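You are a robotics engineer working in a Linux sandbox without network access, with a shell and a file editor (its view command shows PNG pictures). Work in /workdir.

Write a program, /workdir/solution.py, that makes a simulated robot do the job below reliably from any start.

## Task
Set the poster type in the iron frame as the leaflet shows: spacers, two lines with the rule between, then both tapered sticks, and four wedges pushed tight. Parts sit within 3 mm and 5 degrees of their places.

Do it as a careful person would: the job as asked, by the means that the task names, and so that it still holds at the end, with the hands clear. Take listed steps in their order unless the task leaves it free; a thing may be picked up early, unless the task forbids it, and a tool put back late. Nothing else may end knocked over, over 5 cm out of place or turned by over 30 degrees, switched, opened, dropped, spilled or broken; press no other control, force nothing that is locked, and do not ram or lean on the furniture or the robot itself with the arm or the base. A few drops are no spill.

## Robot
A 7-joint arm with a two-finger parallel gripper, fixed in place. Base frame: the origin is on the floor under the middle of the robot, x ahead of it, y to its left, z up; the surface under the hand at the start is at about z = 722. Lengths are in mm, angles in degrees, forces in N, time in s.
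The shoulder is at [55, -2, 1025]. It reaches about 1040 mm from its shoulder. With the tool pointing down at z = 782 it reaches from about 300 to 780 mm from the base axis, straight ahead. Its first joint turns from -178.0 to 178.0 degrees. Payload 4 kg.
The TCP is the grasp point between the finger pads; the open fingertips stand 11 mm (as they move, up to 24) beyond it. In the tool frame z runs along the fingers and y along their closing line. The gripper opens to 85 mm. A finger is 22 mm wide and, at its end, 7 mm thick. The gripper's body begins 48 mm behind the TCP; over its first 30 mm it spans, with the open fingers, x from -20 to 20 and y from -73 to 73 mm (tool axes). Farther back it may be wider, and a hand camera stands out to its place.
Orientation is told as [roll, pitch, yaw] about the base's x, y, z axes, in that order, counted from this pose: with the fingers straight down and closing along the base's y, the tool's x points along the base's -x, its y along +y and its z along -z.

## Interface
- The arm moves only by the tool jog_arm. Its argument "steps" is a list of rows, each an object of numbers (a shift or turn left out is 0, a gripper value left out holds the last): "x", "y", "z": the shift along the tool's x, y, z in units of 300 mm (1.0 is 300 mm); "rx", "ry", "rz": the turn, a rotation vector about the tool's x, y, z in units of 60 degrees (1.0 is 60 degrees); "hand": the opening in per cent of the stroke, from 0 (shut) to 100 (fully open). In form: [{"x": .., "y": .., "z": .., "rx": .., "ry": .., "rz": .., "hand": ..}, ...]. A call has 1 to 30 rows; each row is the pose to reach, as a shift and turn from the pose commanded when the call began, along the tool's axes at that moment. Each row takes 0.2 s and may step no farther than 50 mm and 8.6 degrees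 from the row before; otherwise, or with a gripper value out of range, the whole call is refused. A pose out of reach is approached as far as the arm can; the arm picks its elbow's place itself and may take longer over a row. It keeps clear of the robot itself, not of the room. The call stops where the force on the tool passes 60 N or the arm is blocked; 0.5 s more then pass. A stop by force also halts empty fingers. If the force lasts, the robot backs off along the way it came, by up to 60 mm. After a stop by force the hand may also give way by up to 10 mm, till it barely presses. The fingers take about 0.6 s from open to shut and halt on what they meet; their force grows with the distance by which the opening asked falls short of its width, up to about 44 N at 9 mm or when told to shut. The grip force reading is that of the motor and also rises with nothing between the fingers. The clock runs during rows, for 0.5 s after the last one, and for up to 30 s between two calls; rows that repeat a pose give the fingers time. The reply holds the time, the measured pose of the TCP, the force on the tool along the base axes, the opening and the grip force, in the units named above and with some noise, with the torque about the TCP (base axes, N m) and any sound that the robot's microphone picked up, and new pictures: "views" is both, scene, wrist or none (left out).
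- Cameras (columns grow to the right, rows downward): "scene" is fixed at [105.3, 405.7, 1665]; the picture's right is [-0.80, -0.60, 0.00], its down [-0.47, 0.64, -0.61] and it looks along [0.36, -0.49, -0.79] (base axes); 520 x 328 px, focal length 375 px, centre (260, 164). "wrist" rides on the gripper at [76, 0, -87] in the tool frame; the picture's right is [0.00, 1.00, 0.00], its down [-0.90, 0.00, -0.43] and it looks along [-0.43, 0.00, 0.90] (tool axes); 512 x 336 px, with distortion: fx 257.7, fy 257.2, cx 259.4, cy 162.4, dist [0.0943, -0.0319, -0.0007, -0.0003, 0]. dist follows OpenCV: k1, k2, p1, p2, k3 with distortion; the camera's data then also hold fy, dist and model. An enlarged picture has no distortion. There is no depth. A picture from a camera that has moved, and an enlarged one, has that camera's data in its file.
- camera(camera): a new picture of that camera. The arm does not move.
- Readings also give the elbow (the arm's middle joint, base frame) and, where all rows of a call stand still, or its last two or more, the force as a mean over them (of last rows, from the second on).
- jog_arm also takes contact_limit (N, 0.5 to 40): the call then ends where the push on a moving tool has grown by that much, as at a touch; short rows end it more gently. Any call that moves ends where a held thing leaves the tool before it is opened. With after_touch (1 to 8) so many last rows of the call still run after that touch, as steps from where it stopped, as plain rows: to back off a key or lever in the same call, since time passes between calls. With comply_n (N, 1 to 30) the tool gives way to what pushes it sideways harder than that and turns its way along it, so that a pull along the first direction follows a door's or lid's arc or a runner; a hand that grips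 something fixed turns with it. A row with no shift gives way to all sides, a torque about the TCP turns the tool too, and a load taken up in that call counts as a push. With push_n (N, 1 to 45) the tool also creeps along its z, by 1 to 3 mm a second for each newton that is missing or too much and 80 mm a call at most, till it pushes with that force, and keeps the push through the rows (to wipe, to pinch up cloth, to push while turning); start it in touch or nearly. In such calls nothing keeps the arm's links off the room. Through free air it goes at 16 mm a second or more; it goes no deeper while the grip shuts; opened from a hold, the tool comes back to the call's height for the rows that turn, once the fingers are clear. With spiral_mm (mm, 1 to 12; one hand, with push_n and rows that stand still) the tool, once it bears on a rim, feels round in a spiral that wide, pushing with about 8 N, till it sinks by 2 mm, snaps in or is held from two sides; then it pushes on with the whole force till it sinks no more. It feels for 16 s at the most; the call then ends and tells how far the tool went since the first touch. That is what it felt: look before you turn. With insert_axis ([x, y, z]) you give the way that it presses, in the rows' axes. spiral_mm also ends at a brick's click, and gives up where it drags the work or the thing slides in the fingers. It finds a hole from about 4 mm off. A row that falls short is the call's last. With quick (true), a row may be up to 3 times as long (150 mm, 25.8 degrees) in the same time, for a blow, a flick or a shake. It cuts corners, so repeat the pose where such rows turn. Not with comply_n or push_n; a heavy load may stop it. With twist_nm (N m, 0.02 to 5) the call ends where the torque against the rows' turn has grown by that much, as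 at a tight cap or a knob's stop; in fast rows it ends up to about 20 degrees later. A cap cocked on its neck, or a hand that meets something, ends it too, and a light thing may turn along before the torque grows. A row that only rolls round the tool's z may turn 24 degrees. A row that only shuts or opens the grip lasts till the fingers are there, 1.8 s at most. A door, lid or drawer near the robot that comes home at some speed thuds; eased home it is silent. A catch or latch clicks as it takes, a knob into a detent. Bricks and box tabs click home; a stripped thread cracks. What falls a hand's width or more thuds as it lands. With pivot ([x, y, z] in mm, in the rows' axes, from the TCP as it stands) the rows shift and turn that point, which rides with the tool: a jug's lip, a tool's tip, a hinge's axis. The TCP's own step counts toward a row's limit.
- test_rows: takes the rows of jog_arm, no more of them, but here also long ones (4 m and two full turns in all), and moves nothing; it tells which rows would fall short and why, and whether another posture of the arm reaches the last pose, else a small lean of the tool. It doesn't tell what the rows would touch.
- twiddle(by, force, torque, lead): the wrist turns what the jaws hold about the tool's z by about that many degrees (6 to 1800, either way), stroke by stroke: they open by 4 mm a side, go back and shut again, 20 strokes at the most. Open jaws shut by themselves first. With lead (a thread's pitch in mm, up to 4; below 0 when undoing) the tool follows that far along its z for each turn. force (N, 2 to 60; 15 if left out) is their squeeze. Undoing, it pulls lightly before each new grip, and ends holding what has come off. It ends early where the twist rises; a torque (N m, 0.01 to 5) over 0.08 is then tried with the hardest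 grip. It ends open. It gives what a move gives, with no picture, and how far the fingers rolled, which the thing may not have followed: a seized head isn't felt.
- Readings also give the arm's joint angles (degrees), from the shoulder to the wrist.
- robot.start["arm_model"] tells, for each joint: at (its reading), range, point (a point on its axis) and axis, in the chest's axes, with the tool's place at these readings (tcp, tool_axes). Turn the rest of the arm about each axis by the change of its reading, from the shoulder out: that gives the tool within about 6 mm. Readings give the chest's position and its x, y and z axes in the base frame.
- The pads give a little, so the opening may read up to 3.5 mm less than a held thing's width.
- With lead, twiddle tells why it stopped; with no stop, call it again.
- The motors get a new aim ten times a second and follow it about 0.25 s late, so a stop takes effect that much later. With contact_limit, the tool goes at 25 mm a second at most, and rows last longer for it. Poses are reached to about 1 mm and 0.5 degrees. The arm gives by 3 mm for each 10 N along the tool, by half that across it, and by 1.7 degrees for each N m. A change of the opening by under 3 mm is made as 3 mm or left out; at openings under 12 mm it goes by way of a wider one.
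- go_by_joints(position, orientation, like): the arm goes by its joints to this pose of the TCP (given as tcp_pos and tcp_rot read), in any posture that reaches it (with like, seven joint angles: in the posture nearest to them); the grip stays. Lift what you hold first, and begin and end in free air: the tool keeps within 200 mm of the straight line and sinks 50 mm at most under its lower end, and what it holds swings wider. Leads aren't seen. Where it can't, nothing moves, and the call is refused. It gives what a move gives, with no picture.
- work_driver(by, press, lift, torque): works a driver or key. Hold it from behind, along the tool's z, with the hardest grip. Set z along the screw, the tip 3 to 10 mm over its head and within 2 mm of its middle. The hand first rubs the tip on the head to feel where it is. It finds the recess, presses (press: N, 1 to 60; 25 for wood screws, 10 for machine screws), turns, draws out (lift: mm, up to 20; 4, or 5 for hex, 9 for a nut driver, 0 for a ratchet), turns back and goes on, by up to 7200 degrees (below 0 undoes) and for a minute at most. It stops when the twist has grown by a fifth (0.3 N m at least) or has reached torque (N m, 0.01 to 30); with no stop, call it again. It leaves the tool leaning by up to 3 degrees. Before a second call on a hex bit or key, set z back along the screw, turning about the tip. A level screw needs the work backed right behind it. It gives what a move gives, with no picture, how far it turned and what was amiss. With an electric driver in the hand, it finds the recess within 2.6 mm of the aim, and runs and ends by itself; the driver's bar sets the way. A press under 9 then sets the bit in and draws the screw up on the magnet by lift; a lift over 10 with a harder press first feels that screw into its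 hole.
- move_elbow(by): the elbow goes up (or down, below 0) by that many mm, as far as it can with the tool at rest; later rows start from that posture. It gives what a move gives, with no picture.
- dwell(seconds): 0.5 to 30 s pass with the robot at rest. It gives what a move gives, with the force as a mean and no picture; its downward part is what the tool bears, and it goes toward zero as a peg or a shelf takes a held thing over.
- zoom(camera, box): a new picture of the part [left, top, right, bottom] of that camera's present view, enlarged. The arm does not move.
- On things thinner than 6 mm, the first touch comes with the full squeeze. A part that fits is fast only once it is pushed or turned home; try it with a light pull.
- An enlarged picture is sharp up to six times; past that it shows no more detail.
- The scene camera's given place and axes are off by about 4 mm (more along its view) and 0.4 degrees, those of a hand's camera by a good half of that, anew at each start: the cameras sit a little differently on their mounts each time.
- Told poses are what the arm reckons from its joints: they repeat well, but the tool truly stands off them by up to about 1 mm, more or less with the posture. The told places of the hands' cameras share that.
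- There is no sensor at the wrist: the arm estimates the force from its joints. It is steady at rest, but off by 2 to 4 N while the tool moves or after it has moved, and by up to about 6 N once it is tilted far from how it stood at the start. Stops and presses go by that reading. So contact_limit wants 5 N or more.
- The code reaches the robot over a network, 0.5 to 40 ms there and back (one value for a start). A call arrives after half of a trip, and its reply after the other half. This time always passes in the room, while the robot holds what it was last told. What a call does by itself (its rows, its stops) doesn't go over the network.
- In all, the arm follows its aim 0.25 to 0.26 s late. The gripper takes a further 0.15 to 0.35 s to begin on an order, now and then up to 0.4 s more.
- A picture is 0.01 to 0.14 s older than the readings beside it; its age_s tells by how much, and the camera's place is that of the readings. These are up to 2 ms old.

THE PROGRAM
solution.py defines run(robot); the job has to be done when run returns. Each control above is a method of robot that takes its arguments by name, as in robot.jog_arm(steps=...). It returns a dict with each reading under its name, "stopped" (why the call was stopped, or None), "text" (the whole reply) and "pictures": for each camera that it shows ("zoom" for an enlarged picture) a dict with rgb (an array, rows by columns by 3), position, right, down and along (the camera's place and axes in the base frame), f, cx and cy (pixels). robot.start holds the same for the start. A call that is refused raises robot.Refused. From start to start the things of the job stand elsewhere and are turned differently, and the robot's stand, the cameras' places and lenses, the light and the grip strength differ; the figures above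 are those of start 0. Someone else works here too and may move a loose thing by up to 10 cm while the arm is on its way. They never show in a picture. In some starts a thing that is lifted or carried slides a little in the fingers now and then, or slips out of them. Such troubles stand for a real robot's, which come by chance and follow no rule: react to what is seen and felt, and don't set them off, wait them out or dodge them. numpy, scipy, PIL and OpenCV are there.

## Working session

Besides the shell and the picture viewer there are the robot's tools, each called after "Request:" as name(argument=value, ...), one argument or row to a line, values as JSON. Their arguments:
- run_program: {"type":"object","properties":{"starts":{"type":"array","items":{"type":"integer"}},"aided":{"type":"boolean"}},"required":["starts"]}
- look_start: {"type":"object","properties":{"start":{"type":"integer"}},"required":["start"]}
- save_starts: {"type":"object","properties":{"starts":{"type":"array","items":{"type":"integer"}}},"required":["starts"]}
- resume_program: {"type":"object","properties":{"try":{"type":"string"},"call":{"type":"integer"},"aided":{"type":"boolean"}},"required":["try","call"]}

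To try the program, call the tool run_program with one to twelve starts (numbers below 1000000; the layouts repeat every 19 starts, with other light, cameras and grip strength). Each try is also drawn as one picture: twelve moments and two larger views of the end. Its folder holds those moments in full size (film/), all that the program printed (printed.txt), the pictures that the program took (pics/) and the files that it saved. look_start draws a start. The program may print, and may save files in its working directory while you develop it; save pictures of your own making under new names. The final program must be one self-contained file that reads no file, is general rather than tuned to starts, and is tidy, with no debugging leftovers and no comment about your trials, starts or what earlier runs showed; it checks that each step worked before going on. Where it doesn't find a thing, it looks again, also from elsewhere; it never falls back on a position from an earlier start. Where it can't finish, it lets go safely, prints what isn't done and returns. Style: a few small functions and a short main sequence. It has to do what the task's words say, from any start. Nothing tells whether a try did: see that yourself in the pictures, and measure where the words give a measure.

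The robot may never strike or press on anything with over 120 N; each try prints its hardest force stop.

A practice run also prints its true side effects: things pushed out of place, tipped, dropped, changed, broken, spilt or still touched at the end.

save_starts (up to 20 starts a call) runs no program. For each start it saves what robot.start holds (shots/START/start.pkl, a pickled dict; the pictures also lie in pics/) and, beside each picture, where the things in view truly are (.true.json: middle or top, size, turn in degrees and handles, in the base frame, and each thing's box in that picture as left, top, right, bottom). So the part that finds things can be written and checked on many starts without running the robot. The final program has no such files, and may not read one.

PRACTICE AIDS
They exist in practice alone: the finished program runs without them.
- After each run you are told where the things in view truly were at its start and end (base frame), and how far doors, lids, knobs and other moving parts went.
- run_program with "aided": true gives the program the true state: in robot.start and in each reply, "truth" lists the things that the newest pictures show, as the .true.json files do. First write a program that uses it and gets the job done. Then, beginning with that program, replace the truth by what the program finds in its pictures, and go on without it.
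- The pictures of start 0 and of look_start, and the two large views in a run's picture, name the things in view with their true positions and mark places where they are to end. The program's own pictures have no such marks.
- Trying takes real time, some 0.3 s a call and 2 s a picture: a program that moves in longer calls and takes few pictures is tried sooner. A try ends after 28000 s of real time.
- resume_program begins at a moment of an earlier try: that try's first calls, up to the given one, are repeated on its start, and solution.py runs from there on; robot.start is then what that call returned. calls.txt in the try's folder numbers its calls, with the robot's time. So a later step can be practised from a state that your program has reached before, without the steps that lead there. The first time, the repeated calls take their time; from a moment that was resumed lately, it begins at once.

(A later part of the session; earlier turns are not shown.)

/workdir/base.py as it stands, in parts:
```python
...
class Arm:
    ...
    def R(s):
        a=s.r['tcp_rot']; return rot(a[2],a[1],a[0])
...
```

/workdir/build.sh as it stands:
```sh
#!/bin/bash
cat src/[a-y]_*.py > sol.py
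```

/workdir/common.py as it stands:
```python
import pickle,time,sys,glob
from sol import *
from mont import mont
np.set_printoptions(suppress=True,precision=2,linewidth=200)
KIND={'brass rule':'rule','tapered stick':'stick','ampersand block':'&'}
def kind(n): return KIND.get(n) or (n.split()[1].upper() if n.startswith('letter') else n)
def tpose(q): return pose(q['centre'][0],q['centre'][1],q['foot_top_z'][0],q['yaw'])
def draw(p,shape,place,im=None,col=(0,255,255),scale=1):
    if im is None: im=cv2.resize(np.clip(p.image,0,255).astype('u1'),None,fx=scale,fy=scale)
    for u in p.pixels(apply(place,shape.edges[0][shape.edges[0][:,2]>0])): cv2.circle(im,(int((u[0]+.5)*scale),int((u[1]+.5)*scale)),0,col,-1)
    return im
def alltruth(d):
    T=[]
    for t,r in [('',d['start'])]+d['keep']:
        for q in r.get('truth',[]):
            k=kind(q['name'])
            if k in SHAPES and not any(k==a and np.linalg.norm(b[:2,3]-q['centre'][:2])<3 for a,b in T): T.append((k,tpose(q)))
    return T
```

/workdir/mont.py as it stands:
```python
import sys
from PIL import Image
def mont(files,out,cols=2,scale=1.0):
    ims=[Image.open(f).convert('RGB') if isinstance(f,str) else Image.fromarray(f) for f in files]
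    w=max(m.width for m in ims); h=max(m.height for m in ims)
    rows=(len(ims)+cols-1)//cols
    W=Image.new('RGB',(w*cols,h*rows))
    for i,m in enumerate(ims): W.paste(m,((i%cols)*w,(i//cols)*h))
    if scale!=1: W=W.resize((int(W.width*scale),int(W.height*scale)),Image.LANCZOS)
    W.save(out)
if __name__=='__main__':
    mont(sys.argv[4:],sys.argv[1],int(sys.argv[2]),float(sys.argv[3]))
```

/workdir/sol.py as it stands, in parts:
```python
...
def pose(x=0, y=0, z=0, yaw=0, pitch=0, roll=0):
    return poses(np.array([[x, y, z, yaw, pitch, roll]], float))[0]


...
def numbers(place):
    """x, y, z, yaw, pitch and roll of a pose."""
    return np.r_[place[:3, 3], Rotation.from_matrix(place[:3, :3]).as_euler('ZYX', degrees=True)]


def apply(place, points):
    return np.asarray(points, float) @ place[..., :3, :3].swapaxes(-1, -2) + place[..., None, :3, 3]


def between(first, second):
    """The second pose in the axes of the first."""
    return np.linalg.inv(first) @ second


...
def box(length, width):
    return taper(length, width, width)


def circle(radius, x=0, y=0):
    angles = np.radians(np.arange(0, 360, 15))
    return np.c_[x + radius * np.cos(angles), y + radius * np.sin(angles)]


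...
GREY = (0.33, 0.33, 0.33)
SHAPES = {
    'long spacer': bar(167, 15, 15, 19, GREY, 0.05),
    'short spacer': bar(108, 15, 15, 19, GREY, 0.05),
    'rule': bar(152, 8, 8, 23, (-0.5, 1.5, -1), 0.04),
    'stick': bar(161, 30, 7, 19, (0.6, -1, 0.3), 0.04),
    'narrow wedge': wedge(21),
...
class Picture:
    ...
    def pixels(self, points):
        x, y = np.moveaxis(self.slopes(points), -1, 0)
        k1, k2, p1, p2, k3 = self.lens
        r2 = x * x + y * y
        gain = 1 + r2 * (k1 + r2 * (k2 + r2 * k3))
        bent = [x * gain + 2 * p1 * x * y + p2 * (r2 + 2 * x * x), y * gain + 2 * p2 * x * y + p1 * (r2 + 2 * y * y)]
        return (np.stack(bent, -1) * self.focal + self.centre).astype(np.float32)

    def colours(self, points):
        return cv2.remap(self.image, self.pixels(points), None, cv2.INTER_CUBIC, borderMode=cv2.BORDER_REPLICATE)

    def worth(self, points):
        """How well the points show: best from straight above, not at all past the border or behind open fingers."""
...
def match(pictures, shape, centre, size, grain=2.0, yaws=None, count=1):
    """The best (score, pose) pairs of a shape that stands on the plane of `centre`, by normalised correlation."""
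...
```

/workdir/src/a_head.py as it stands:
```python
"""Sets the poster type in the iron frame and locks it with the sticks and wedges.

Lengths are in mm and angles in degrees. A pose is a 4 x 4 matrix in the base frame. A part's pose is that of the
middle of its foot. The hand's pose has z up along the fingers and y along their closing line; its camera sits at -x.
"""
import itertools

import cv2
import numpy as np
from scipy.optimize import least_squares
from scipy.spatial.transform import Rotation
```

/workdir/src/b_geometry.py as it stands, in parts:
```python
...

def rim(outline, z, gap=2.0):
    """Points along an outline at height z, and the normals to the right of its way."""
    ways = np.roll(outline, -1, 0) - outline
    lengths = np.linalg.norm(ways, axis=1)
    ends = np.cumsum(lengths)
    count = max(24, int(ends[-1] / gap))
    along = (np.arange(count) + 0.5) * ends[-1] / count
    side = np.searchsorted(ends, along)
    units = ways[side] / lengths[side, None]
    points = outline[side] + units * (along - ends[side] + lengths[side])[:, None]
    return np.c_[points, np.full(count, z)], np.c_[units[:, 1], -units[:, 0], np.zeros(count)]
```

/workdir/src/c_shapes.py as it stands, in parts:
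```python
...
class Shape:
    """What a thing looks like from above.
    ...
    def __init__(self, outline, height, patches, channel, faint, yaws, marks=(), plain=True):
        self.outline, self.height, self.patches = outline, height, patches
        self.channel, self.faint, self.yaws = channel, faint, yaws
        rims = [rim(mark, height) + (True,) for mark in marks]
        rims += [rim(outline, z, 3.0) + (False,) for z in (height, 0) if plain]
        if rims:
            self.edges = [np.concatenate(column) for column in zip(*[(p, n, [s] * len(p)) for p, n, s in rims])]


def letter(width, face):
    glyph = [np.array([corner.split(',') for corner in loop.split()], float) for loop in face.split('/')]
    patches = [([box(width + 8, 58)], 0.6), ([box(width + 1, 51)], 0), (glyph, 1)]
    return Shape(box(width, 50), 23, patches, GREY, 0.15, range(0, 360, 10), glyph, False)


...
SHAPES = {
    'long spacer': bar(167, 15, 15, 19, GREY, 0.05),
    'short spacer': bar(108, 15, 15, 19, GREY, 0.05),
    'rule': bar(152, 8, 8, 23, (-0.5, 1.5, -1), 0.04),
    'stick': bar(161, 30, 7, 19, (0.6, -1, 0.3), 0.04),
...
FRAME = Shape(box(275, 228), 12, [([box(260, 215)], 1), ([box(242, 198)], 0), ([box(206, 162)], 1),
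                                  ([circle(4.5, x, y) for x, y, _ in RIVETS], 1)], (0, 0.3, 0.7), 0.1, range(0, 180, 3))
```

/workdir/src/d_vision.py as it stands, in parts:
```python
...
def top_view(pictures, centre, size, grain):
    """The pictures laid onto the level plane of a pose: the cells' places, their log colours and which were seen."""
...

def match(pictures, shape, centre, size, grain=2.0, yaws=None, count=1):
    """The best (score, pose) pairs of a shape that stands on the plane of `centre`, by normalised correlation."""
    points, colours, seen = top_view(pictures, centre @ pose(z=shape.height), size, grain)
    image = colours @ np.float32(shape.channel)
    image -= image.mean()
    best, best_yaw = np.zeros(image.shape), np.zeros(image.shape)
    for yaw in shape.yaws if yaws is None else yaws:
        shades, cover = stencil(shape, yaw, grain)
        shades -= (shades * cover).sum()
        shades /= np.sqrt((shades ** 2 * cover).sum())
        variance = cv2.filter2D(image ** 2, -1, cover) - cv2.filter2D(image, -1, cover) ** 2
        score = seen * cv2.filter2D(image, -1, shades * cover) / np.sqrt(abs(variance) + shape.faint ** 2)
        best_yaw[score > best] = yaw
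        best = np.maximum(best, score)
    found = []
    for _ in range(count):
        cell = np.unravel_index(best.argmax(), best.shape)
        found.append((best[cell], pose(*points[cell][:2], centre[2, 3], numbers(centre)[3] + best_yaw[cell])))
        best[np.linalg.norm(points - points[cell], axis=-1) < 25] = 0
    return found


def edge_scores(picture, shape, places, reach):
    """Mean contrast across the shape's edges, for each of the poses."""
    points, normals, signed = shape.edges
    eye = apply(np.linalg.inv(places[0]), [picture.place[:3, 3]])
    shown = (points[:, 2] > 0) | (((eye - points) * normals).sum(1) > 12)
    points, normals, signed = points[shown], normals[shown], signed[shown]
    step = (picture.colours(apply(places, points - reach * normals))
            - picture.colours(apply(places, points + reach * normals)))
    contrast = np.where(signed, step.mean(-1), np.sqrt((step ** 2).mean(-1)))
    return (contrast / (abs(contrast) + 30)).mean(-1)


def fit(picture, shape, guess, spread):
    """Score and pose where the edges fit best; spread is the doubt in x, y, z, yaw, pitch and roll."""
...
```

View /workdir/v/m0.png

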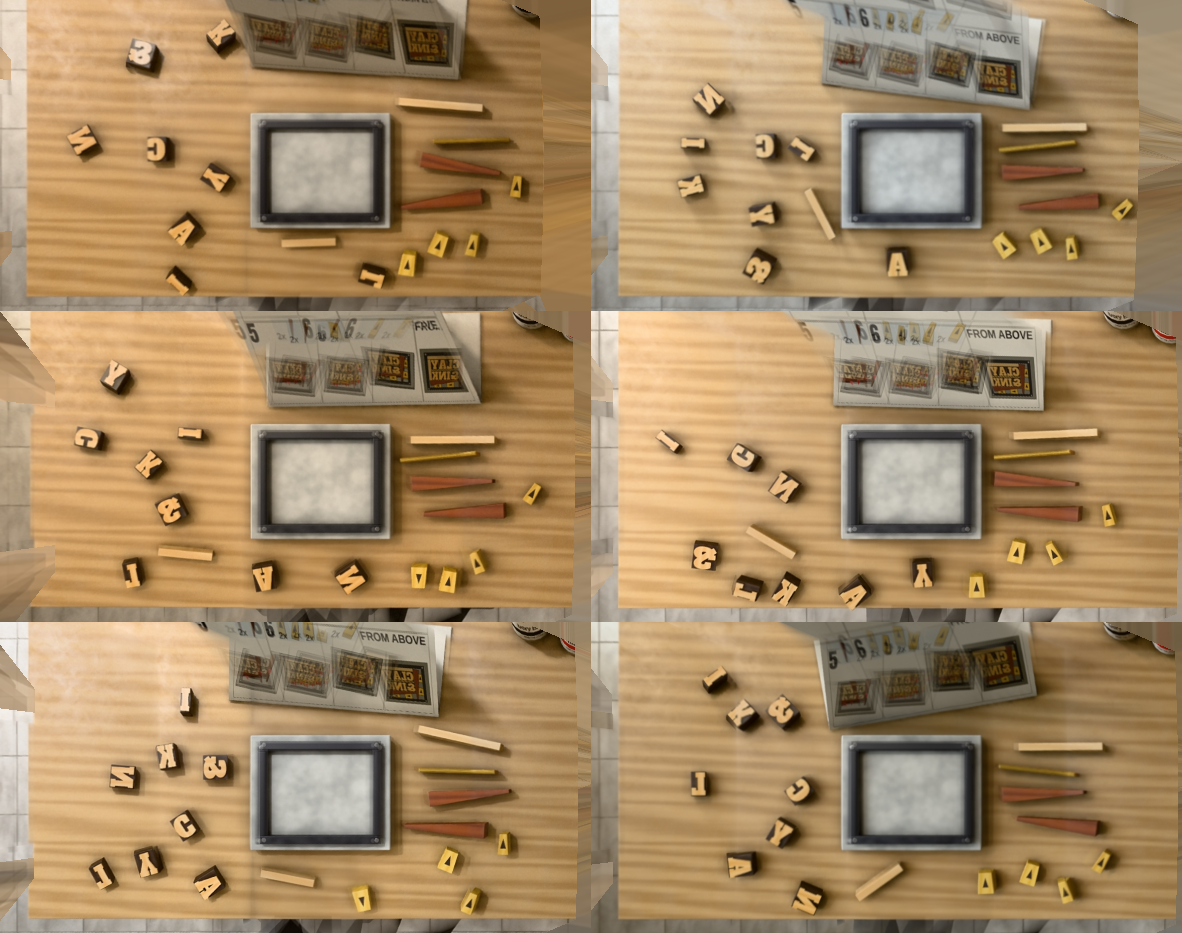

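```bash
cd /workdir && ls src && cat > t_col.py <<'E'
from common import *
C=pickle.load(open('cal.pkl','rb')); D={}
for s in C:
    if s==2: continue
    d=pickle.load(open(f'runs/009_start{s}/keep.pkl','rb')); m,fr=C[s]; T=alltruth(d)
    for t,r in d['keep']:
        p=Picture(r['pictures']['wrist'],m)
        for k,pl in T:
            if len(k)<2 or k=='short spacer' or p.worth(apply(pl,[[0,0,20]]))[0]<0.2: continue
            sh=SHAPES[k]; L=sh.outline[1,0]*.8; x=np.linspace(-L,L,30)
            if 'wedge' in k: x=np.r_[np.linspace(-18,-11,15),np.linspace(14,18,15)]
            top=np.log(p.colours(apply(pl,np.c_[x,0*x,0*x+sh.height])[None])[0].clip(0)+20).mean(0)
            w=np.abs(sh.outline[:,1]).max()+6
            ring=np.log(p.colours(apply(pl,np.r_[np.c_[x,0*x+w,0*x+sh.height],np.c_[x,0*x-w,0*x+sh.height]])[None])[0].clip(0)+20).mean(0)
            D.setdefault(k,[]).append(top-ring)
for k,v in D.items():
    v=np.array(v); print(k,len(v),'med',np.median(v,0),'p5',np.percentile(v,5,axis=0),'p95',np.percentile(v,95,axis=0))
    for name,ch in dict(grey=GREY,red=(1,0,0),RG=(1,-1,0),GB=(0,1,-1),RB=(1,0,-1),own=SHAPES[k].channel).items(): print('    ',name,np.percentile(v@ch,[1,10,50,90,99]))
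for s in C:
    if s==2: continue
    d=pickle.load(open(f'runs/009_start{s}/keep.pkl','rb')); m,fr=C[s]
    ps=[Picture(r['pictures']['wrist'],m) for t,r in d['keep'] if t in('over','high')]; o=[]
    for W in (380,400,410,420,440):
        sh=Shape(None,0,[([box(W+60,28)],0),([box(W,14)+[0,7]],1)],(-1,0,1),.05,np.arange(-20,21,1.),(),False)
        sc,pl=match(ps,sh,fr@pose(30,200,-24),(700,200))[0]; o.append('%.3f'%sc)
        if W==410: q=numbers(between(fr,pl))[[0,1,3]]
    print(s,o,q)
E
python t_col.py
```

```text
a_head.py
b_geometry.py
c_shapes.py
d_vision.py
long spacer 45 med [0.55 0.61 0.78] p5 [0.42 0.46 0.53] p95 [0.67 0.75 0.97]
     grey [0.39 0.52 0.65 0.75 0.83]
     red [0.34 0.45 0.55 0.64 0.73]
     RG [-0.16 -0.08 -0.06 -0.03 -0.03]
     GB [-0.31 -0.26 -0.16 -0.06 -0.05]
     RB [-0.46 -0.35 -0.22 -0.1  -0.08]
     own [0.39 0.52 0.65 0.75 0.83]
rule 46 med [0.37 0.39 0.02] p5 [ 0.02  0.06 -0.4 ] p95 [0.67 0.74 0.82]
     grey [-0.2   0.01  0.25  0.63  0.89]
     red [-0.08  0.17  0.37  0.58  0.77]
     RG [-0.14 -0.1  -0.02  0.01  0.04]
     GB [-0.31 -0.05  0.32  0.5   0.61]
     RB [-0.45 -0.15  0.29  0.52  0.63]
     own [-0.23 -0.01  0.34  0.5   0.6 ]
stick 89 med [ 0.   -0.25 -0.21] p5 [-0.1  -0.41 -0.51] p95 [0.31 0.1  0.28]
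     grey [-0.41 -0.29 -0.15  0.12  0.37]
     red [-0.17 -0.09  0.    0.19  0.37]
     RG [0.12 0.18 0.25 0.31 0.33]
     GB [-0.23 -0.13 -0.04  0.09  0.15]
     RB [-0.1   0.03  0.2   0.38  0.48]
     own [0.11 0.15 0.18 0.2  0.22]
narrow wedge 32 med [0.46 0.5  0.33] p5 [0.34 0.38 0.14] p95 [0.6  0.67 0.68]
     grey [0.25 0.32 0.42 0.63 0.65]
     red [0.29 0.37 0.46 0.6  0.61]
     RG [-0.1  -0.07 -0.05 -0.03 -0.02]
     GB [-0.1  -0.03  0.17  0.25  0.29]
     RB [-0.16 -0.08  0.12  0.21  0.27]
     own [0.27 0.28 0.35 0.4  0.42]
wide wedge 58 med [0.51 0.59 0.54] p5 [0.36 0.42 0.21] p95 [0.67 0.75 0.81]
     grey [0.14 0.4  0.55 0.69 0.82]
     red [0.18 0.41 0.51 0.62 0.68]
     RG [-0.21 -0.12 -0.07 -0.04 -0.02]
     GB [-0.17 -0.08  0.06  0.17  0.22]
     RB [-0.3  -0.19 -0.02  0.12  0.19]
     own [0.18 0.31 0.35 0.42 0.45]
0 ['0.815', '0.801', '0.813', '0.822', '0.820'] [ 66. 206.  -4.]
20 ['0.878', '0.905', '0.908', '0.923', '0.893'] [ 24. 156.  -8.]
22 ['0.874', '0.890', '0.903', '0.911', '0.891'] [104. 162.   1.]
5 ['0.877', '0.896', '0.908', '0.923', '0.899'] [ 54. 156.  -1.]
6 ['0.836', '0.850', '0.866', '0.877', '0.846'] [ 26. 178.  -5.]
7 ['0.867', '0.883', '0.891', '0.899', '0.872'] [ 48. 170.  10.]
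27 ['0.850', '0.856', '0.863', '0.876', '0.872'] [ 62. 150.  -1.]
10 ['0.874', '0.873', '0.872', '0.873', '0.873'] [-104.  178.   -0.]
11 ['0.872', '0.882', '0.895', '0.899', '0.867'] [-10. 182.   6.]
33 ['0.876', '0.905', '0.918', '0.939', '0.904'] [ 16. 190.   8.]
15 ['0.869', '0.883', '0.893', '0.889', '0.862'] [112. 158.  -6.]
```

```bash
cd /workdir && python - <<'E'
s=open('src/c_shapes.py').read()
s=s.replace("""        rims = [rim(mark""","""        if outline is not None:
            self.corners = np.array([[x, y, z] for z in (0, height) for x, y in outline])
            self.faces = ConvexHull(self.corners).equations
        rims = [rim(mark""")
s=s.replace("patches = [([box(width + 8, 58)], 0.6), ([box(width + 1, 51)], 0), (glyph, 1)]\n    return Shape(box(width, 50), 23, patches, GREY, 0.15,","patches = [([box(width + 1, 51)], 0), (glyph, 1)]\n    return Shape(box(width, 50), 23, patches, (1.2, 0, -0.3), 0.15,")
s=s.replace("(-0.5, 1.5, -1), 0.04","(-0.3, 1.3, -0.5), 0.05").replace("GREY, 0.05","GREY, 0.08")
s+='''LEAFLET = Shape(box(420, 200) + [0, 100], 270, [([box(480, 28)], 0), ([box(420, 14) + [0, 7]], 1)],
                (-1, 0, 1), 0.05, range(-25, 26), (), False)
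LEAFLET.faces = ConvexHull([[x, y, z] for x in (-210, 210) for y, z in ((0, 0), (90, 280), (200, 0))]).equations
LEAFLET.height = 0
'''
open('src/c_shapes.py','w').write(s)
s=open('src/a_head.py').read()
s=s.replace("from scipy.spatial.transform","from scipy.spatial import ConvexHull\nfrom scipy.spatial.transform")
open('src/a_head.py','w').write(s)
s=open('src/d_vision.py').read()
s=s.replace("def match(pictures, shape, centre, size, grain=2.0, yaws=None, count=1):","def match(pictures, shape, centre, size, grain=2.0, yaws=None, count=1, taken=()):")
s=s.replace("    found = []\n","    best[clearance(points - [0, 0, shape.height], taken) < 6] = 0\n    found = []\n")
s=s.replace("step.mean(-1), np.sqrt","step[..., 0], np.sqrt")
open('src/d_vision.py','w').write(s)
s=open('src/b_geometry.py').read()
s+='''
def clearance(points, things):
    """Distance of each point from the nearest of the (shape, pose) pairs; under 0 inside one."""
    gaps = [(apply(np.linalg.inv(place), points) @ shape.faces[:, :3].T + shape.faces[:, 3]).max(-1)
            for shape, place in things]
    return np.min(gaps + [np.full(np.shape(points)[:-1], 1e3)], 0)

'''
open('src/b_geometry.py','w').write(s)
E
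./build.sh
cat > t_match.py <<'E'
from common import *
C=pickle.load(open('cal.pkl','rb')); ims=[]; R=[]
for s in map(int,sys.argv[1:]):
    d=pickle.load(open(f'runs/009_start{s}/keep.pkl','rb')); m,fr=C[s]; T=alltruth(d); t0=time.time()
    ps=[Picture(r['pictures']['wrist'],m) for t,r in d['keep'] if t in('over','high')]
    cen=fr@pose(-50,30,-24)
    im=(np.exp(top_view(ps,cen@pose(z=0),(1180,620),2.0)[1])-20).clip(0,255).astype('u1'); ims.append(im[::-1].copy())
    lf=match(ps,LEAFLET,fr@pose(50,200,-24),(660,160))[0][1]
    taken=[(FRAME,fr@pose(z=-24)),(LEAFLET,lf)]
    line=''
    for k,sh in SHAPES.items():
        f=match(ps,sh,cen,(1180,620),count=5,taken=taken)
        def lab(pl):
            dd=[(np.linalg.norm(b[:2,3]-pl[:2,3]),a,b) for a,b in T]; e,a,b=min(dd,key=lambda x:x[0]); P=90 if k in('I','N','rule') or 'spacer' in k else 180
            if a==k and e<9: return '*' if abs((numbers(between(b,pl))[3]+P)%(2*P)-P)<12 else '*R'
            return a[:4] if e<65 else '-'
        g=[]
        for sc,pl in f:
            p=max(ps,key=lambda p:p.worth(apply(pl,sh.corners)).min()); e,pl=fit(p,sh,pl,(4,4,0,150/np.ptp(sh.outline)))
            g.append((sc,e,lab(pl))); R.append((s,k,sc,e,lab(pl)))
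        good=[q for q in g if q[2][0]=='*']; bad=sorted([q for q in g if q[2][0]!='*'],key=lambda q:-q[0]-q[1])
        line+=' | %s %s v %.0f/%.0f%s'%(k[:4],','.join('%.0f/%.0f%s'%(100*a,100*e,b[1:]) for a,e,b in good),100*bad[0][0],100*bad[0][1],bad[0][2])
    print(s,line,round(time.time()-t0))
mont(ims,'v/m%s.png'%sys.argv[1],2)
E
python t_match.py 0 20 22 5 6 7 & python t_match.py 27 10 11 33 15; wait
```

```text
27  | long 80/57 v 69/51long | shor 75/50 v 76/56long | rule 78/59 v 70/54rule | stic 85/38,82/40 v 74/32stic | narr 67/58 v 66/61- | wide 72/62,71/59 v 56/46- | Y 75/74 v 66/53A | A 80/74 v 59/43Y | L 74/74 v 61/37K | C 73/72 v 52/50& | K 71/70 v 47/36Y | N 70/76 v 48/35Y | I 59/64 v 71/73L | & 73/73 v 49/21- 27
10  | long 76/56 v 69/50long | shor 77/52 v 73/59long | rule 83/48 v 70/41rule | stic 85/31,84/35 v 69/29stic | narr 77/64 v 79/60- | wide 79/62,78/62 v 62/42narr | Y 76/77 v 60/50A | A 70/71 v 73/47I | L 82/79 v 60/56I | C 79/63 v 58/46& | K 76/79 v 59/38I | N 76/79 v 40/29C | I 66/76 v 70/73L | & 83/82 v 54/32C 28
11  | long 69/50 v 63/42shor | shor 77/55 v 67/49long | rule 77/47 v 68/41rule | stic 82/40,81/39 v 70/32stic | narr 79/72 v 70/67- | wide 76/70,73/66 v 58/50narr | Y 81/80 v 61/52A | A 71/75 v 62/44Y | L 59/65 v 55/57I | C 69/78 v 53/54& | K 72/73 v 48/34Y | N 73/62 v 45/31Y | I 71/80 v 56/67K | & 77/81 v 50/26N 29
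33  | long 81/55 v 71/47long | shor 74/51 v 77/55long | rule 85/45 v 75/39rule | stic 86/41,84/38 v 72/33stic | narr 76/64 v 71/53wide | wide 78/64,75/62 v 63/45narr | Y 75/78 v 66/54A | A 78/79 v 54/42wide | L 80/80 v 62/49Y | C 71/75 v 55/48& | K 73/72 v 53/39L | N 77/75 v 43/23& | I 61/71 v 65/72L | & 79/80 v 50/27L 28
15  | long 83/60 v 75/54long | shor 75/67 v 79/58long | rule 86/57 v 72/54rule | stic 83/50,82/58 v 72/42stic | narr 69/65 v 70/60- | wide 76/67,75/62 v 65/50narr | Y 83/78 v 70/55A | A 84/79 v 65/45Y | L 85/15 v 69/53Y | C 84/77 v 54/48wide | K 72/74 v 52/37Y | N 76/79 v 43/37I | I 79/81 v 65/67Y | & 83/0 v 53/33A 29
0  | long 71/52 v 65/46long | shor 80/54 v 73/50long | rule 75/42 v 59/46long | stic 86/34,81/31 v 70/29stic | narr 64/59 v 70/64- | wide 77/64,70/63 v 52/50C | Y 79/78 v 69/52A | A 82/72 v 62/45Y | L 80/79 v 63/51Y | C 76/74 v 57/49wide | K 69/71 v 47/34A | N 74/72 v 51/33Y | I 69/72 v 76/73L | & 61/66 v 50/30wide 27
20  | long 78/62 v 68/55long | shor 69/60 v 76/63long | rule 88/57 v 74/51rule | stic 84/28,82/40 v 69/31stic | narr 66/58 v 70/60- | wide 75/59,73/58 v 59/46- | Y 79/70 v 69/52A | A 82/72 v 63/45Y | L 80/74 v 61/46Y | C 75/71 v 59/49& | K 70/70 v 50/35A | N 70/65 v 47/35Y | I 70/73 v 72/68L | & 78/74 v 51/34A 28
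22  | long 80/57 v 65/50long | shor 82/60 v 76/54long | rule 87/59 v 75/50rule | stic 85/35,83/45 v 69/31stic | narr 74/60 v 76/69- | wide 77/69,75/68 v 65/43narr | Y 72/74 v 71/56A | A 85/81 v 56/45wide | L 81/78 v 61/49Y | C 72/78 v 59/50& | K 76/79 v 55/29A | N 77/79 v 44/34I | I 69/78 v 76/75L | & 83/80 v 54/33A 28
5  | long 83/59 v 73/52long | shor 68/54 v 77/57long | rule 83/62 v 72/53rule | stic 83/49,83/45 v 71/39stic | narr 82/65 v 75/63- | wide 80/68,79/68 v 67/46- | Y 82/80 v 69/53A | A 81/73 v 64/37Y | L 75/73 v 58/58I | C 80/77 v 56/45& | K 78/77 v 48/37A | N 69/67 v 47/33Y | I 69/76 v 67/67Y | & 80/82 v 45/33C 28
6  | long 80/68 v 72/60long | shor 78/54 v 76/66long | rule 74/64 v 68/60rule | stic 86/45,82/48 v 73/40stic | narr 80/65 v 79/63- | wide 86/68,75/65 v 70/45narr | Y 80/77 v 68/54A | A 82/78 v 61/41Y | L 76/79 v 63/46Y | C 75/82 v 56/46& | K 76/74 v 51/46Y | N 71/80 v 48/45Y | I  v 79/76L | & 82/83 v 47/30C 29
7  | long 80/54 v 72/48long | shor  v 76/52long | rule 85/67 v 64/59rule | stic 82/44,81/47 v 71/37stic | narr 65/52 v 64/60- | wide 76/56,72/64 v 56/42C | Y 80/73 v 70/47A | A 82/65 v 64/42Y | L 79/75 v 66/49Y | C 78/77 v 55/48& | K 71/63 v 46/35& | N 76/75 v 46/25& | I 63/69 v 74/71L | & 76/73 v 54/35K 28
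```

View /workdir/v/m27.png

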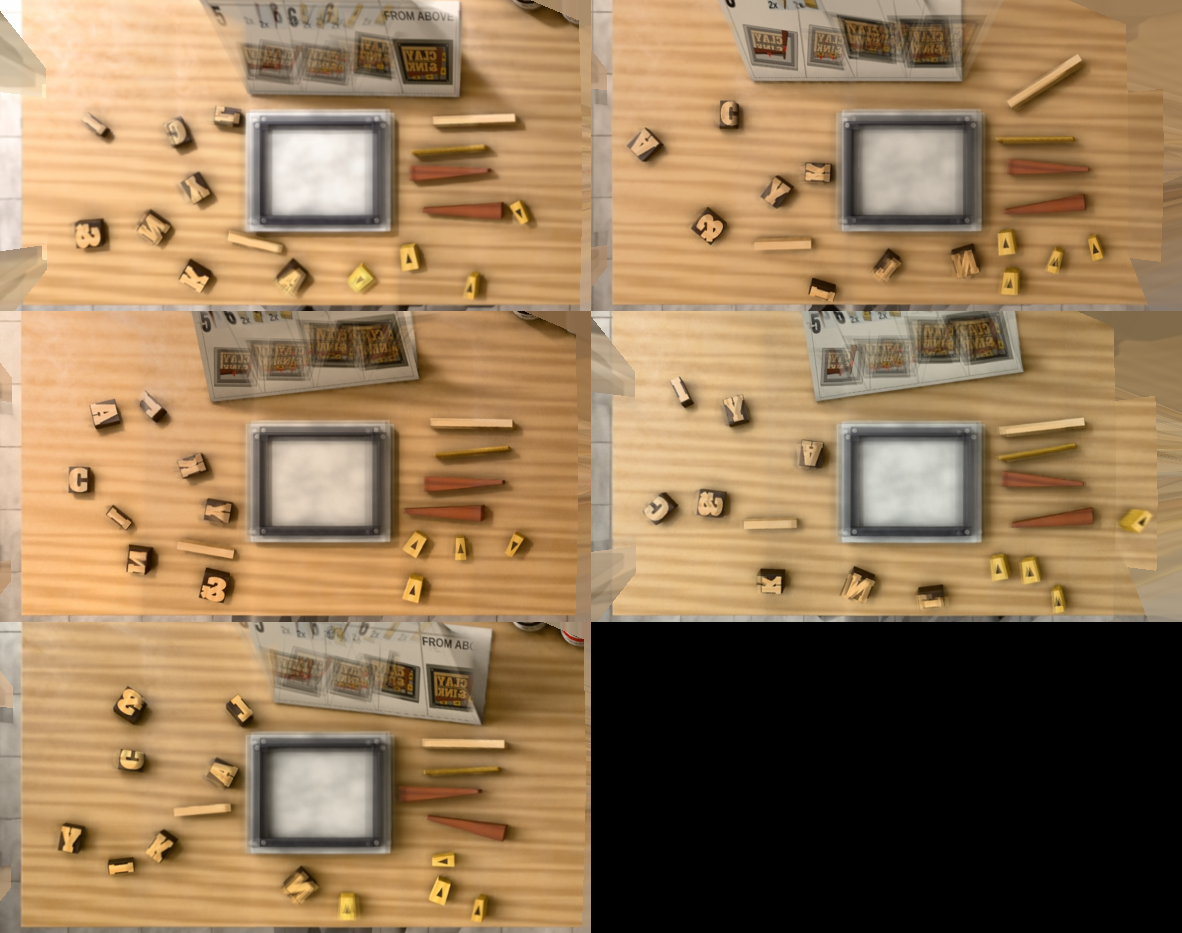

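```bash
cd /workdir && cat > t_dbg.py <<'E'
from common import *
C=pickle.load(open('cal.pkl','rb')); s=15
d=pickle.load(open(f'runs/009_start{s}/keep.pkl','rb')); m,fr=C[s]; T=alltruth(d)
ps=[Picture(r['pictures']['wrist'],m) for t,r in d['keep'] if t in('over','high')]; ims=[]
for k,pl in T:
    if k in 'L&':
        sh=SHAPES[k]; w=[p.worth(apply(pl,sh.corners)).min() for p in ps]; print(k,numbers(between(fr,pl)),np.array(w))
        p=ps[int(np.argmax(w))]; ims.append(draw(p,sh,pl))
mont(ims,'v/a.png',2)
E
python t_dbg.py
```

```text
L [-162.29  158.94  -24.     40.08    0.      0.  ] [0.   0.   0.   0.   0.   0.   0.02 0.  ]
& [-381.31  169.65  -24.    146.08    0.      0.  ] [0. 0. 0. 0. 0. 0. 0. 0.]
```

View /workdir/v/a.png

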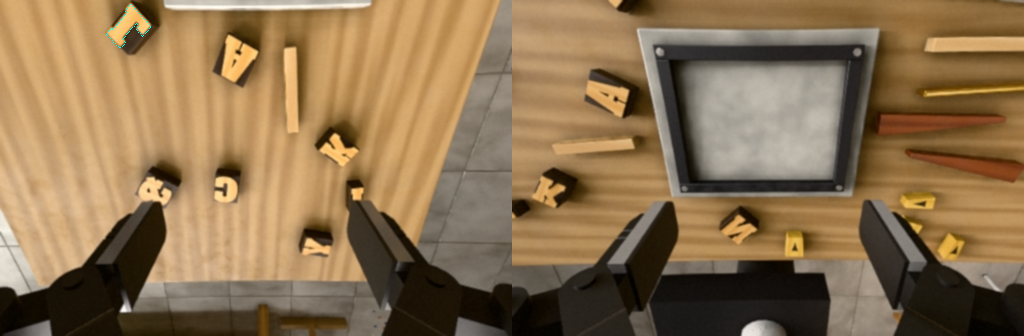

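```bash
cd /workdir && cat > t_hover.py <<'E'
from common import *
C=pickle.load(open('cal.pkl','rb')); D={}; ims=[]; rng=np.random.default_rng(1)
for s in C:
    if s==2: continue
    d=pickle.load(open(f'runs/009_start{s}/keep.pkl','rb')); m,fr=C[s]; E=[]
    for t,r in d['keep']:
        if t in('high','low','over') or r['tcp_pos'][2]>830: continue
        q=[q for q in r['truth'] if q['name']==t and np.hypot(q['centre'][0]-r['tcp_pos'][0],q['centre'][1]-r['tcp_pos'][1])<20]
        if not q: continue
        k=kind(t); sh=SHAPES[k]; T=tpose(q[0]); p=Picture(r['pictures']['wrist'],m); t0=time.time()
        g=T@pose(*rng.uniform(-3,3,2),0,rng.uniform(-2,2))
        sc,pl=match([p],sh,g,(np.ptp(sh.outline)+80,)*2,1.5)[0]
        e,pl=fit(p,sh,pl,(4,4,0,250/np.ptp(sh.outline))); e2,pl2=fit(p,sh,pl@pose(yaw=180),(2,2,0,2))
        e3,pl3=fit(p,sh,g,(5,5,0,4))
        dd=numbers(between(T,pl))[[0,1,3]]; 
        if k=='N': print('N flip',s,round(dd[2]),round(e,3),round(e2,3))
        dd[2]=(dd[2]+90)%180-90
        rep=np.linalg.norm(pl3[:2,3]-pl[:2,3])
        e6,p6=fit(p,sh,pl,(3,3,4,1,5,2))
        D.setdefault(k,[]).append([sc,e,*dd,rep,*numbers(between(pl,p6))[[0,1,2,4,5]],time.time()-t0]); E.append(pl[:2,3]-T[:2,3])
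        if rep>0.7 or np.abs(dd).max()>3: print('odd',s,k,sc,e,e3,dd,rep); ims.append(draw(p,sh,pl))
    print(s,np.mean(E,0),np.std(E,0))
for k,v in D.items():
    v=np.array(v); print(k,len(v),'min',v[:,:2].min(0),'mean',v[:,2:].mean(0),'sd',v[:,2:].std(0))
if ims: mont(ims[:9],'v/a.png',3)
E
python t_hover.py
```

```text
N flip 0 0 0.78 0.657
0 [-0.3   0.02] [0.71 0.57]
N flip 20 1 0.715 0.628
20 [-1.74  0.78] [0.68 0.56]
N flip 22 0 0.812 0.675
22 [0.7  0.63] [0.31 0.7 ]
N flip 5 0 0.823 0.693
odd 5 stick 0.787539541721344 0.48440826 0.49550152 [  7.66 -61.82   0.37] 62.13034342803249
5 [-3.96  1.02] [15.04  1.34]
N flip 6 1 0.804 0.675
6 [0.41 1.06] [0.39 0.41]
N flip 7 0 0.749 0.622
odd 7 short spacer 0.7330513596534729 0.38865176 0.6201022 [ 51.63  54.98 -36.13] 76.53136343854298
odd 7 stick 0.7320982217788696 0.36341152 0.44137284 [ 3.17 -1.59  0.32] 3.3312964726892793
7 [ 4.18 -1.43] [19.6   2.36]
N flip 27 0 0.725 0.643
27 [-0.7  -1.56] [0.56 0.32]
N flip 10 0 0.787 0.667
odd 10 stick 0.8042880892753601 0.37265304 0.37332743 [-0.13  1.21  0.17] 3.8482736602822674
10 [1.24 0.41] [0.51 0.42]
N flip 11 0 0.791 0.668
odd 11 stick 0.8043289184570312 0.48321214 0.40897784 [-42.13 -55.7   -2.82] 69.783334491004
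11 [-4.39  3.23] [13.91 10.15]
N flip 33 0 0.807 0.691
odd 33 stick 0.7630623579025269 0.4296664 0.43825632 [1.09 0.41 0.71] 7.553038545896189
33 [0.49 0.1 ] [0.67 0.48]
N flip 15 0 0.808 0.689
15 [-0.31 -0.89] [0.36 0.36]
N 11 min [0.74 0.72] mean [ 0.18 -0.06  0.21  0.02 -0.08  0.02 -0.4   0.25  0.03  0.44] sd [1.15 0.95 0.36 0.01 0.31 0.11 0.45 0.17 0.32 0.03]
C 9 min [0.73 0.76] mean [ 0.1  -0.66  0.14  0.02 -0.36 -0.14  0.21  0.71 -0.36  0.37] sd [0.52 1.   0.4  0.01 0.27 0.17 0.46 0.56 0.45 0.02]
Y 9 min [0.76 0.73] mean [ 0.73 -0.02  0.13  0.02  0.78 -0.2  -0.7  -1.5  -0.65  0.36] sd [0.86 1.04 0.29 0.01 0.7  0.19 0.52 1.32 0.51 0.02]
A 11 min [0.81 0.74] mean [ 0.06 -0.5  -0.05  0.02 -0.14  0.27 -0.33  0.06  0.82  0.41] sd [0.92 0.56 0.38 0.01 0.62 0.2  0.55 1.23 0.49 0.02]
I 7 min [0.67 0.72] mean [-0.32 -0.17  0.01  0.02  0.08 -0.25 -1.05  0.12 -0.61  0.27] sd [1.17 0.57 0.43 0.01 1.   0.46 0.51 1.41 1.21 0.02]
short spacer 11 min [0.67 0.39] mean [ 4.78  4.71 -3.24  7.    0.17  0.23 -1.29 -2.3   0.19  0.53] sd [14.85 15.92 10.41 21.99  0.69  0.82  3.22  1.79  1.08  0.04]
L 10 min [0.73 0.73] mean [ 0.06 -0.05 -0.1   0.03 -0.19 -0.09 -0.16  0.44 -0.26  0.32] sd [1.02 0.85 0.28 0.01 0.27 0.29 0.5  0.99 0.83 0.02]
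wide wedge 22 min [0.74 0.58] mean [-0.11  0.16  0.04  0.02  0.27  1.07 -2.85 -0.93  0.18  0.33] sd [0.9  0.9  0.32 0.01 0.25 0.78 0.85 0.86 0.69 0.02]
narrow wedge 11 min [0.76 0.59] mean [ 0.09  0.36  0.11  0.02  0.83  0.82 -1.62 -2.86  0.35  0.3 ] sd [1.14 0.83 0.25 0.01 0.18 0.21 0.67 0.58 0.6  0.02]
stick 22 min [0.73 0.31] mean [-1.11 -5.33 -0.2   6.7  -1.   -0.07  1.05 -1.34 -0.28  1.18] sd [ 9.12 16.96  0.69 18.86  2.05  0.8   4.45  5.19  2.35  0.05]
rule 11 min [0.71 0.44] mean [ 0.6  -0.04  0.02  0.05 -3.56 -0.48 -3.57 -4.36 -1.27  0.7 ] sd [1.01 1.19 0.39 0.05 6.32 1.19 2.79 6.77 3.06 0.04]
long spacer 10 min [0.61 0.65] mean [-0.59 -0.4  -0.11  0.04 -0.38  0.11 -1.81  0.46  0.27  0.79] sd [0.82 1.22 0.34 0.03 0.4  0.38 1.35 0.84 1.2  0.04]
& 10 min [0.78 0.75] mean [ 0.13 -0.06  0.31  0.03  0.09 -0.07  0.13 -0.07 -0.18  0.43] sd [1.24 0.68 0.33 0.01 0.35 0.2  0.54 0.79 0.47 0.03]
K 10 min [0.72 0.73] mean [-0.25  0.01  0.03  0.02  0.1  -0.11 -0.39  0.14 -0.31  0.41] sd [1.11 0.8  0.22 0.01 0.15 0.18 0.43 0.82 0.49 0.03]
```

```bash
cd /workdir && cat > t_dbg.py <<'E'
from common import *
C=pickle.load(open('cal.pkl','rb')); ims=[]
for s in (7,10,33,0,27):
    d=pickle.load(open(f'runs/009_start{s}/keep.pkl','rb')); m,fr=C[s]
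    for t,r in d['keep']:
        if t not in ('tapered stick','brass rule'): continue
        q=[q for q in r['truth'] if q['name']==t and np.hypot(q['centre'][0]-r['tcp_pos'][0],q['centre'][1]-r['tcp_pos'][1])<20]
        sh=SHAPES[kind(t)]; p=Picture(r['pictures']['wrist'],m); e,pl=fit(p,sh,tpose(q[0]),(2,2,0,1))
        im=cv2.resize(r['pictures']['wrist']['rgb'],None,fx=2,fy=2,interpolation=cv2.INTER_CUBIC)
        for u in p.pixels(apply(pl,sh.corners)): cv2.circle(im,(int((u[0]+.5)*2),int((u[1]+.5)*2)),1,(0,255,255),-1)
        ims.append(im[:560,460:570])
mont(ims,'v/a.png',15)
E
python t_dbg.py
```

```text
(no output)
```

View /workdir/v/a.png

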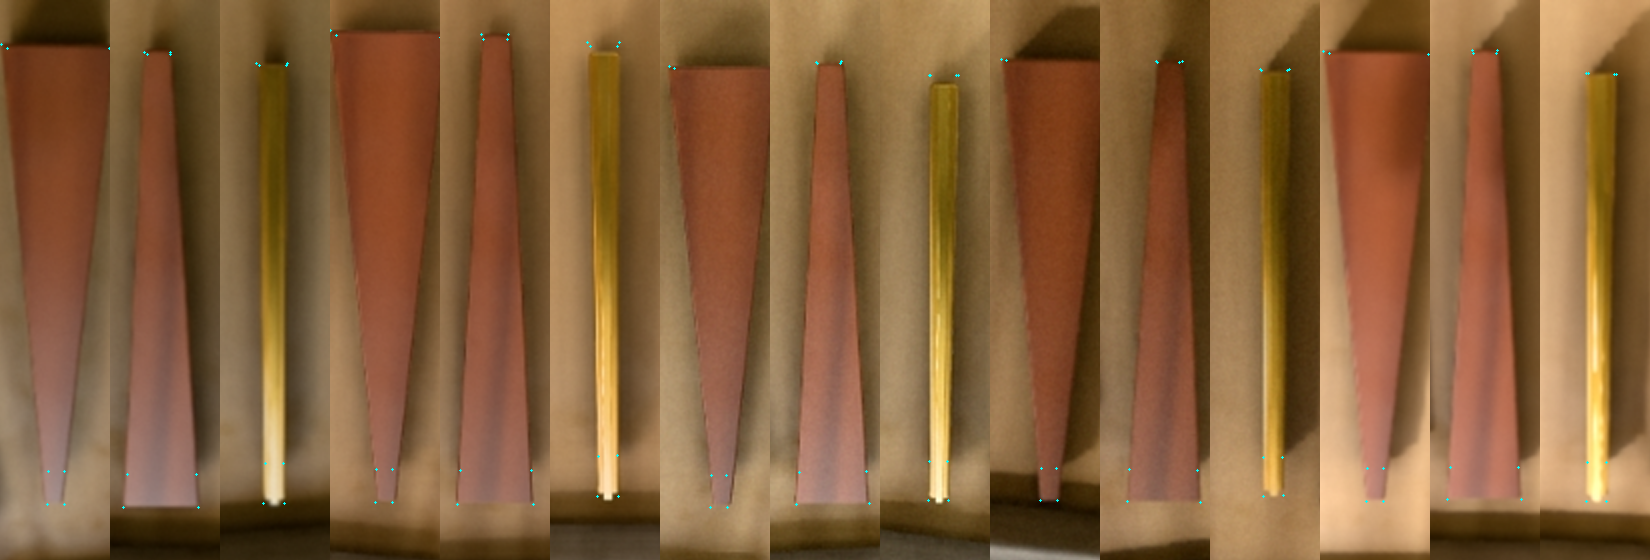

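```bash
cd /workdir && python - <<'E'
s=open('src/b_geometry.py').read()
a=s.index('def rim('); b=s.index('def clearance(')
s=s[:a]+'''def rim(outline, z, gap=2.0, least=1):
    """Points along an outline at height z, each with the normal to the right of its way."""
    rows = []
    for start, way in zip(outline, np.roll(outline, -1, 0) - outline):
        length = np.linalg.norm(way)
        count = max(least, round(length / gap))
        rows += [[*start + way * (i + 1) / (count + 1), z, way[1] / length, -way[0] / length, 0] for i in range(count)]
    return rows


'''+s[b:]
open('src/b_geometry.py','w').write(s)
s=open('src/c_shapes.py').read()
a=s.index('        rims = [rim(mark'); b=s.index('\n\ndef letter')
s=s[:a]+'''        edges = [row + [1] for mark in marks for row in rim(mark, height)]
        edges += [row + [0] for z in (height, 0) if plain for row in rim(outline, z, 4.0, 14)]
        self.edges = np.array(edges)
'''+s[b:]
open('src/c_shapes.py','w').write(s)
s=open('src/d_vision.py').read()
s=s.replace("points, normals, signed = shape.edges\n","points, normals, signed = shape.edges[:, :3], shape.edges[:, 3:6], shape.edges[:, 6]\n")
open('src/d_vision.py','w').write(s)
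s=open('common.py').read()
s=s.replace("shape.edges[0][shape.edges[0][:,2]>0]","shape.edges[shape.edges[:,2]>0,:3]")
open('common.py','w').write(s)
E
./build.sh; sed -i 's/(np.ptp(sh.outline)+80,)\*2,1.5)\[0\]/(np.ptp(sh.outline)+80,)*2,1.5,np.arange(-6,6,1.5))[0]/; s/        if k==.N.: print.*//' t_hover.py; python t_hover.py | grep -E "odd|stick|rule|spacer|wedge"
python - <<'E'
import pickle
for s in (0,2,5,9):
    st=pickle.load(open(f'/workdir/shots/{s}/start.pkl','rb')); print(st['arm_model']['point'][:2],st['arm_model']['axis'][:2],st['chest position'],st['tcp_pos'],st['joint angles'])
E
```

```text
odd 7 stick 0.7325323820114136 0.32902712 0.4548782 [ 3.92 -1.65  0.35] 4.079480442381946
odd 11 rule 0.7529745101928711 0.4250153 0.4410793 [1.6  0.04 0.48] 2.382605461599141
short spacer 11 min [0.6  0.57] mean [ 0.06 -0.39 -0.01  0.02  0.03  0.08 -3.15 -2.1   0.21  0.32] sd [1.05 0.85 0.33 0.02 1.3  0.38 1.61 3.26 1.21 0.04]
wide wedge 22 min [0.75 0.59] mean [-0.11  0.18 -0.08  0.03  0.14  0.93 -2.36 -0.4   0.31  0.3 ] sd [0.89 0.91 0.31 0.01 0.29 0.68 0.8  0.98 0.67 0.04]
narrow wedge 11 min [0.76 0.6 ] mean [ 0.09  0.35  0.03  0.02  0.52  0.77 -1.57 -1.73  0.23  0.3 ] sd [1.11 0.83 0.25 0.01 0.6  0.23 0.82 2.1  0.76 0.03]
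stick 22 min [0.73 0.31] mean [ 0.26 -0.03 -0.04  0.21 -0.48  0.01 -2.23  0.69 -0.03  0.37] sd [1.23 1.14 0.41 0.84 1.51 0.56 2.59 2.2  1.52 0.04]
rule 11 min [0.75 0.43] mean [ 0.14 -0.05  0.01  0.24 -0.73 -0.54 -2.53  1.43 -1.4   0.36] sd [0.71 1.2  0.38 0.68 0.93 0.86 2.73 2.23 2.17 0.03]
long spacer 10 min [0.62 0.63] mean [-0.46 -0.4  -0.09  0.02 -0.36 -0.13 -1.54  0.54 -0.49  0.39] sd [0.75 1.21 0.34 0.01 0.32 0.45 1.36 0.83 1.4  0.03]
[[60.0, 0.0, -128.4], [55.2, -2.5, 0.0]] [[0.0, 0.0, 1.0], [0.8887, 0.4584, 0.0]] [0.1, 0.1, 1024.7] [280.4, -422.6, 986.3] [-62.7, 25.6, -0.1, 84.6, 0.0, 69.9, -117.4]
[[60.0, 0.0, -128.4], [64.3, 3.2, 0.0]] [[0.0, 0.0, 1.0], [-0.8074, -0.5901, 0.0]] [0.1, -0.2, 1024.8] [459.3, -17.8, 1044.3] [126.2, -50.1, 75.3, 93.2, 48.7, 99.1, 132.1]
[[60.0, 0.0, -128.4], [57.1, -4.5, 0.0]] [[0.0, 0.0, 1.0], [0.5419, 0.8404, 0.0]] [-0.1, 0.1, 1024.8] [443.7, 99.5, 1079.8] [-32.8, 26.4, -73.1, 85.4, 25.2, 86.8, 140.0]
[[60.0, 0.0, -128.4], [57.1, -4.5, 0.0]] [[0.0, 0.0, 1.0], [0.5466, 0.8374, 0.0]] [-0.1, -0.1, 1024.8] [444.6, -323.3, 974.1] [-33.1, 29.5, 11.4, 80.9, -5.9, 70.2, -134.9]
```

```bash
cd /workdir && cat > t_reach.py <<'E'
from common import *
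import json
for s in range(19):
    T={}
    for k in (s,s+19):
        for f in glob.glob(f'shots/{k}/pics/*.true.json'):
            for q in json.load(open(f))['things']: T[(q['name'],tuple(q['centre']))]=q
    o=''
    for q in T.values():
        k=kind(q['name'])
        if k not in SHAPES: continue
        P=tpose(q); best=None; long=q['size'][0]>60
        for t in range(0,70,5):
            ds=[np.linalg.norm(apply(P@pose(x,0,11,y,sg*t),[[0,0,309.5+20]])[0]-[60,0,1025]) for y in ((0,) if long else (0,90)) for sg in (1,-1) for x in ((0,-40,40) if long else (0,))]
            if min(ds)<722: best=t;break
        if best!=0: o+=' %s:%s(%d)'%(k[:4],best,np.hypot(P[0,3]-60,P[1,3]))
    print(s,len(T),o)
E
python t_reach.py
```

```text
0 16  K:5(727)
1 20 
2 17  long:25(767) Y:30(831) K:5(727) Y:30(830)
3 21  C:20(790) Y:30(860)
4 16  N:5(734)
5 16 
6 16  I:10(751)
7 16  I:10(763)
8 16  I:15(778)
9 16  K:5(740)
10 16  long:10(787)
11 16 
12 20 
13 16  L:15(765) Y:35(854) &:10(764)
14 16  long:5(749) Y:10(763) I:25(840)
15 16  &:5(727)
16 16  long:5(732) Y:25(851) &:15(800)
17 16  Y:20(804) &:5(732)
18 18  I:35(880) N:20(780) N:20(780)
```

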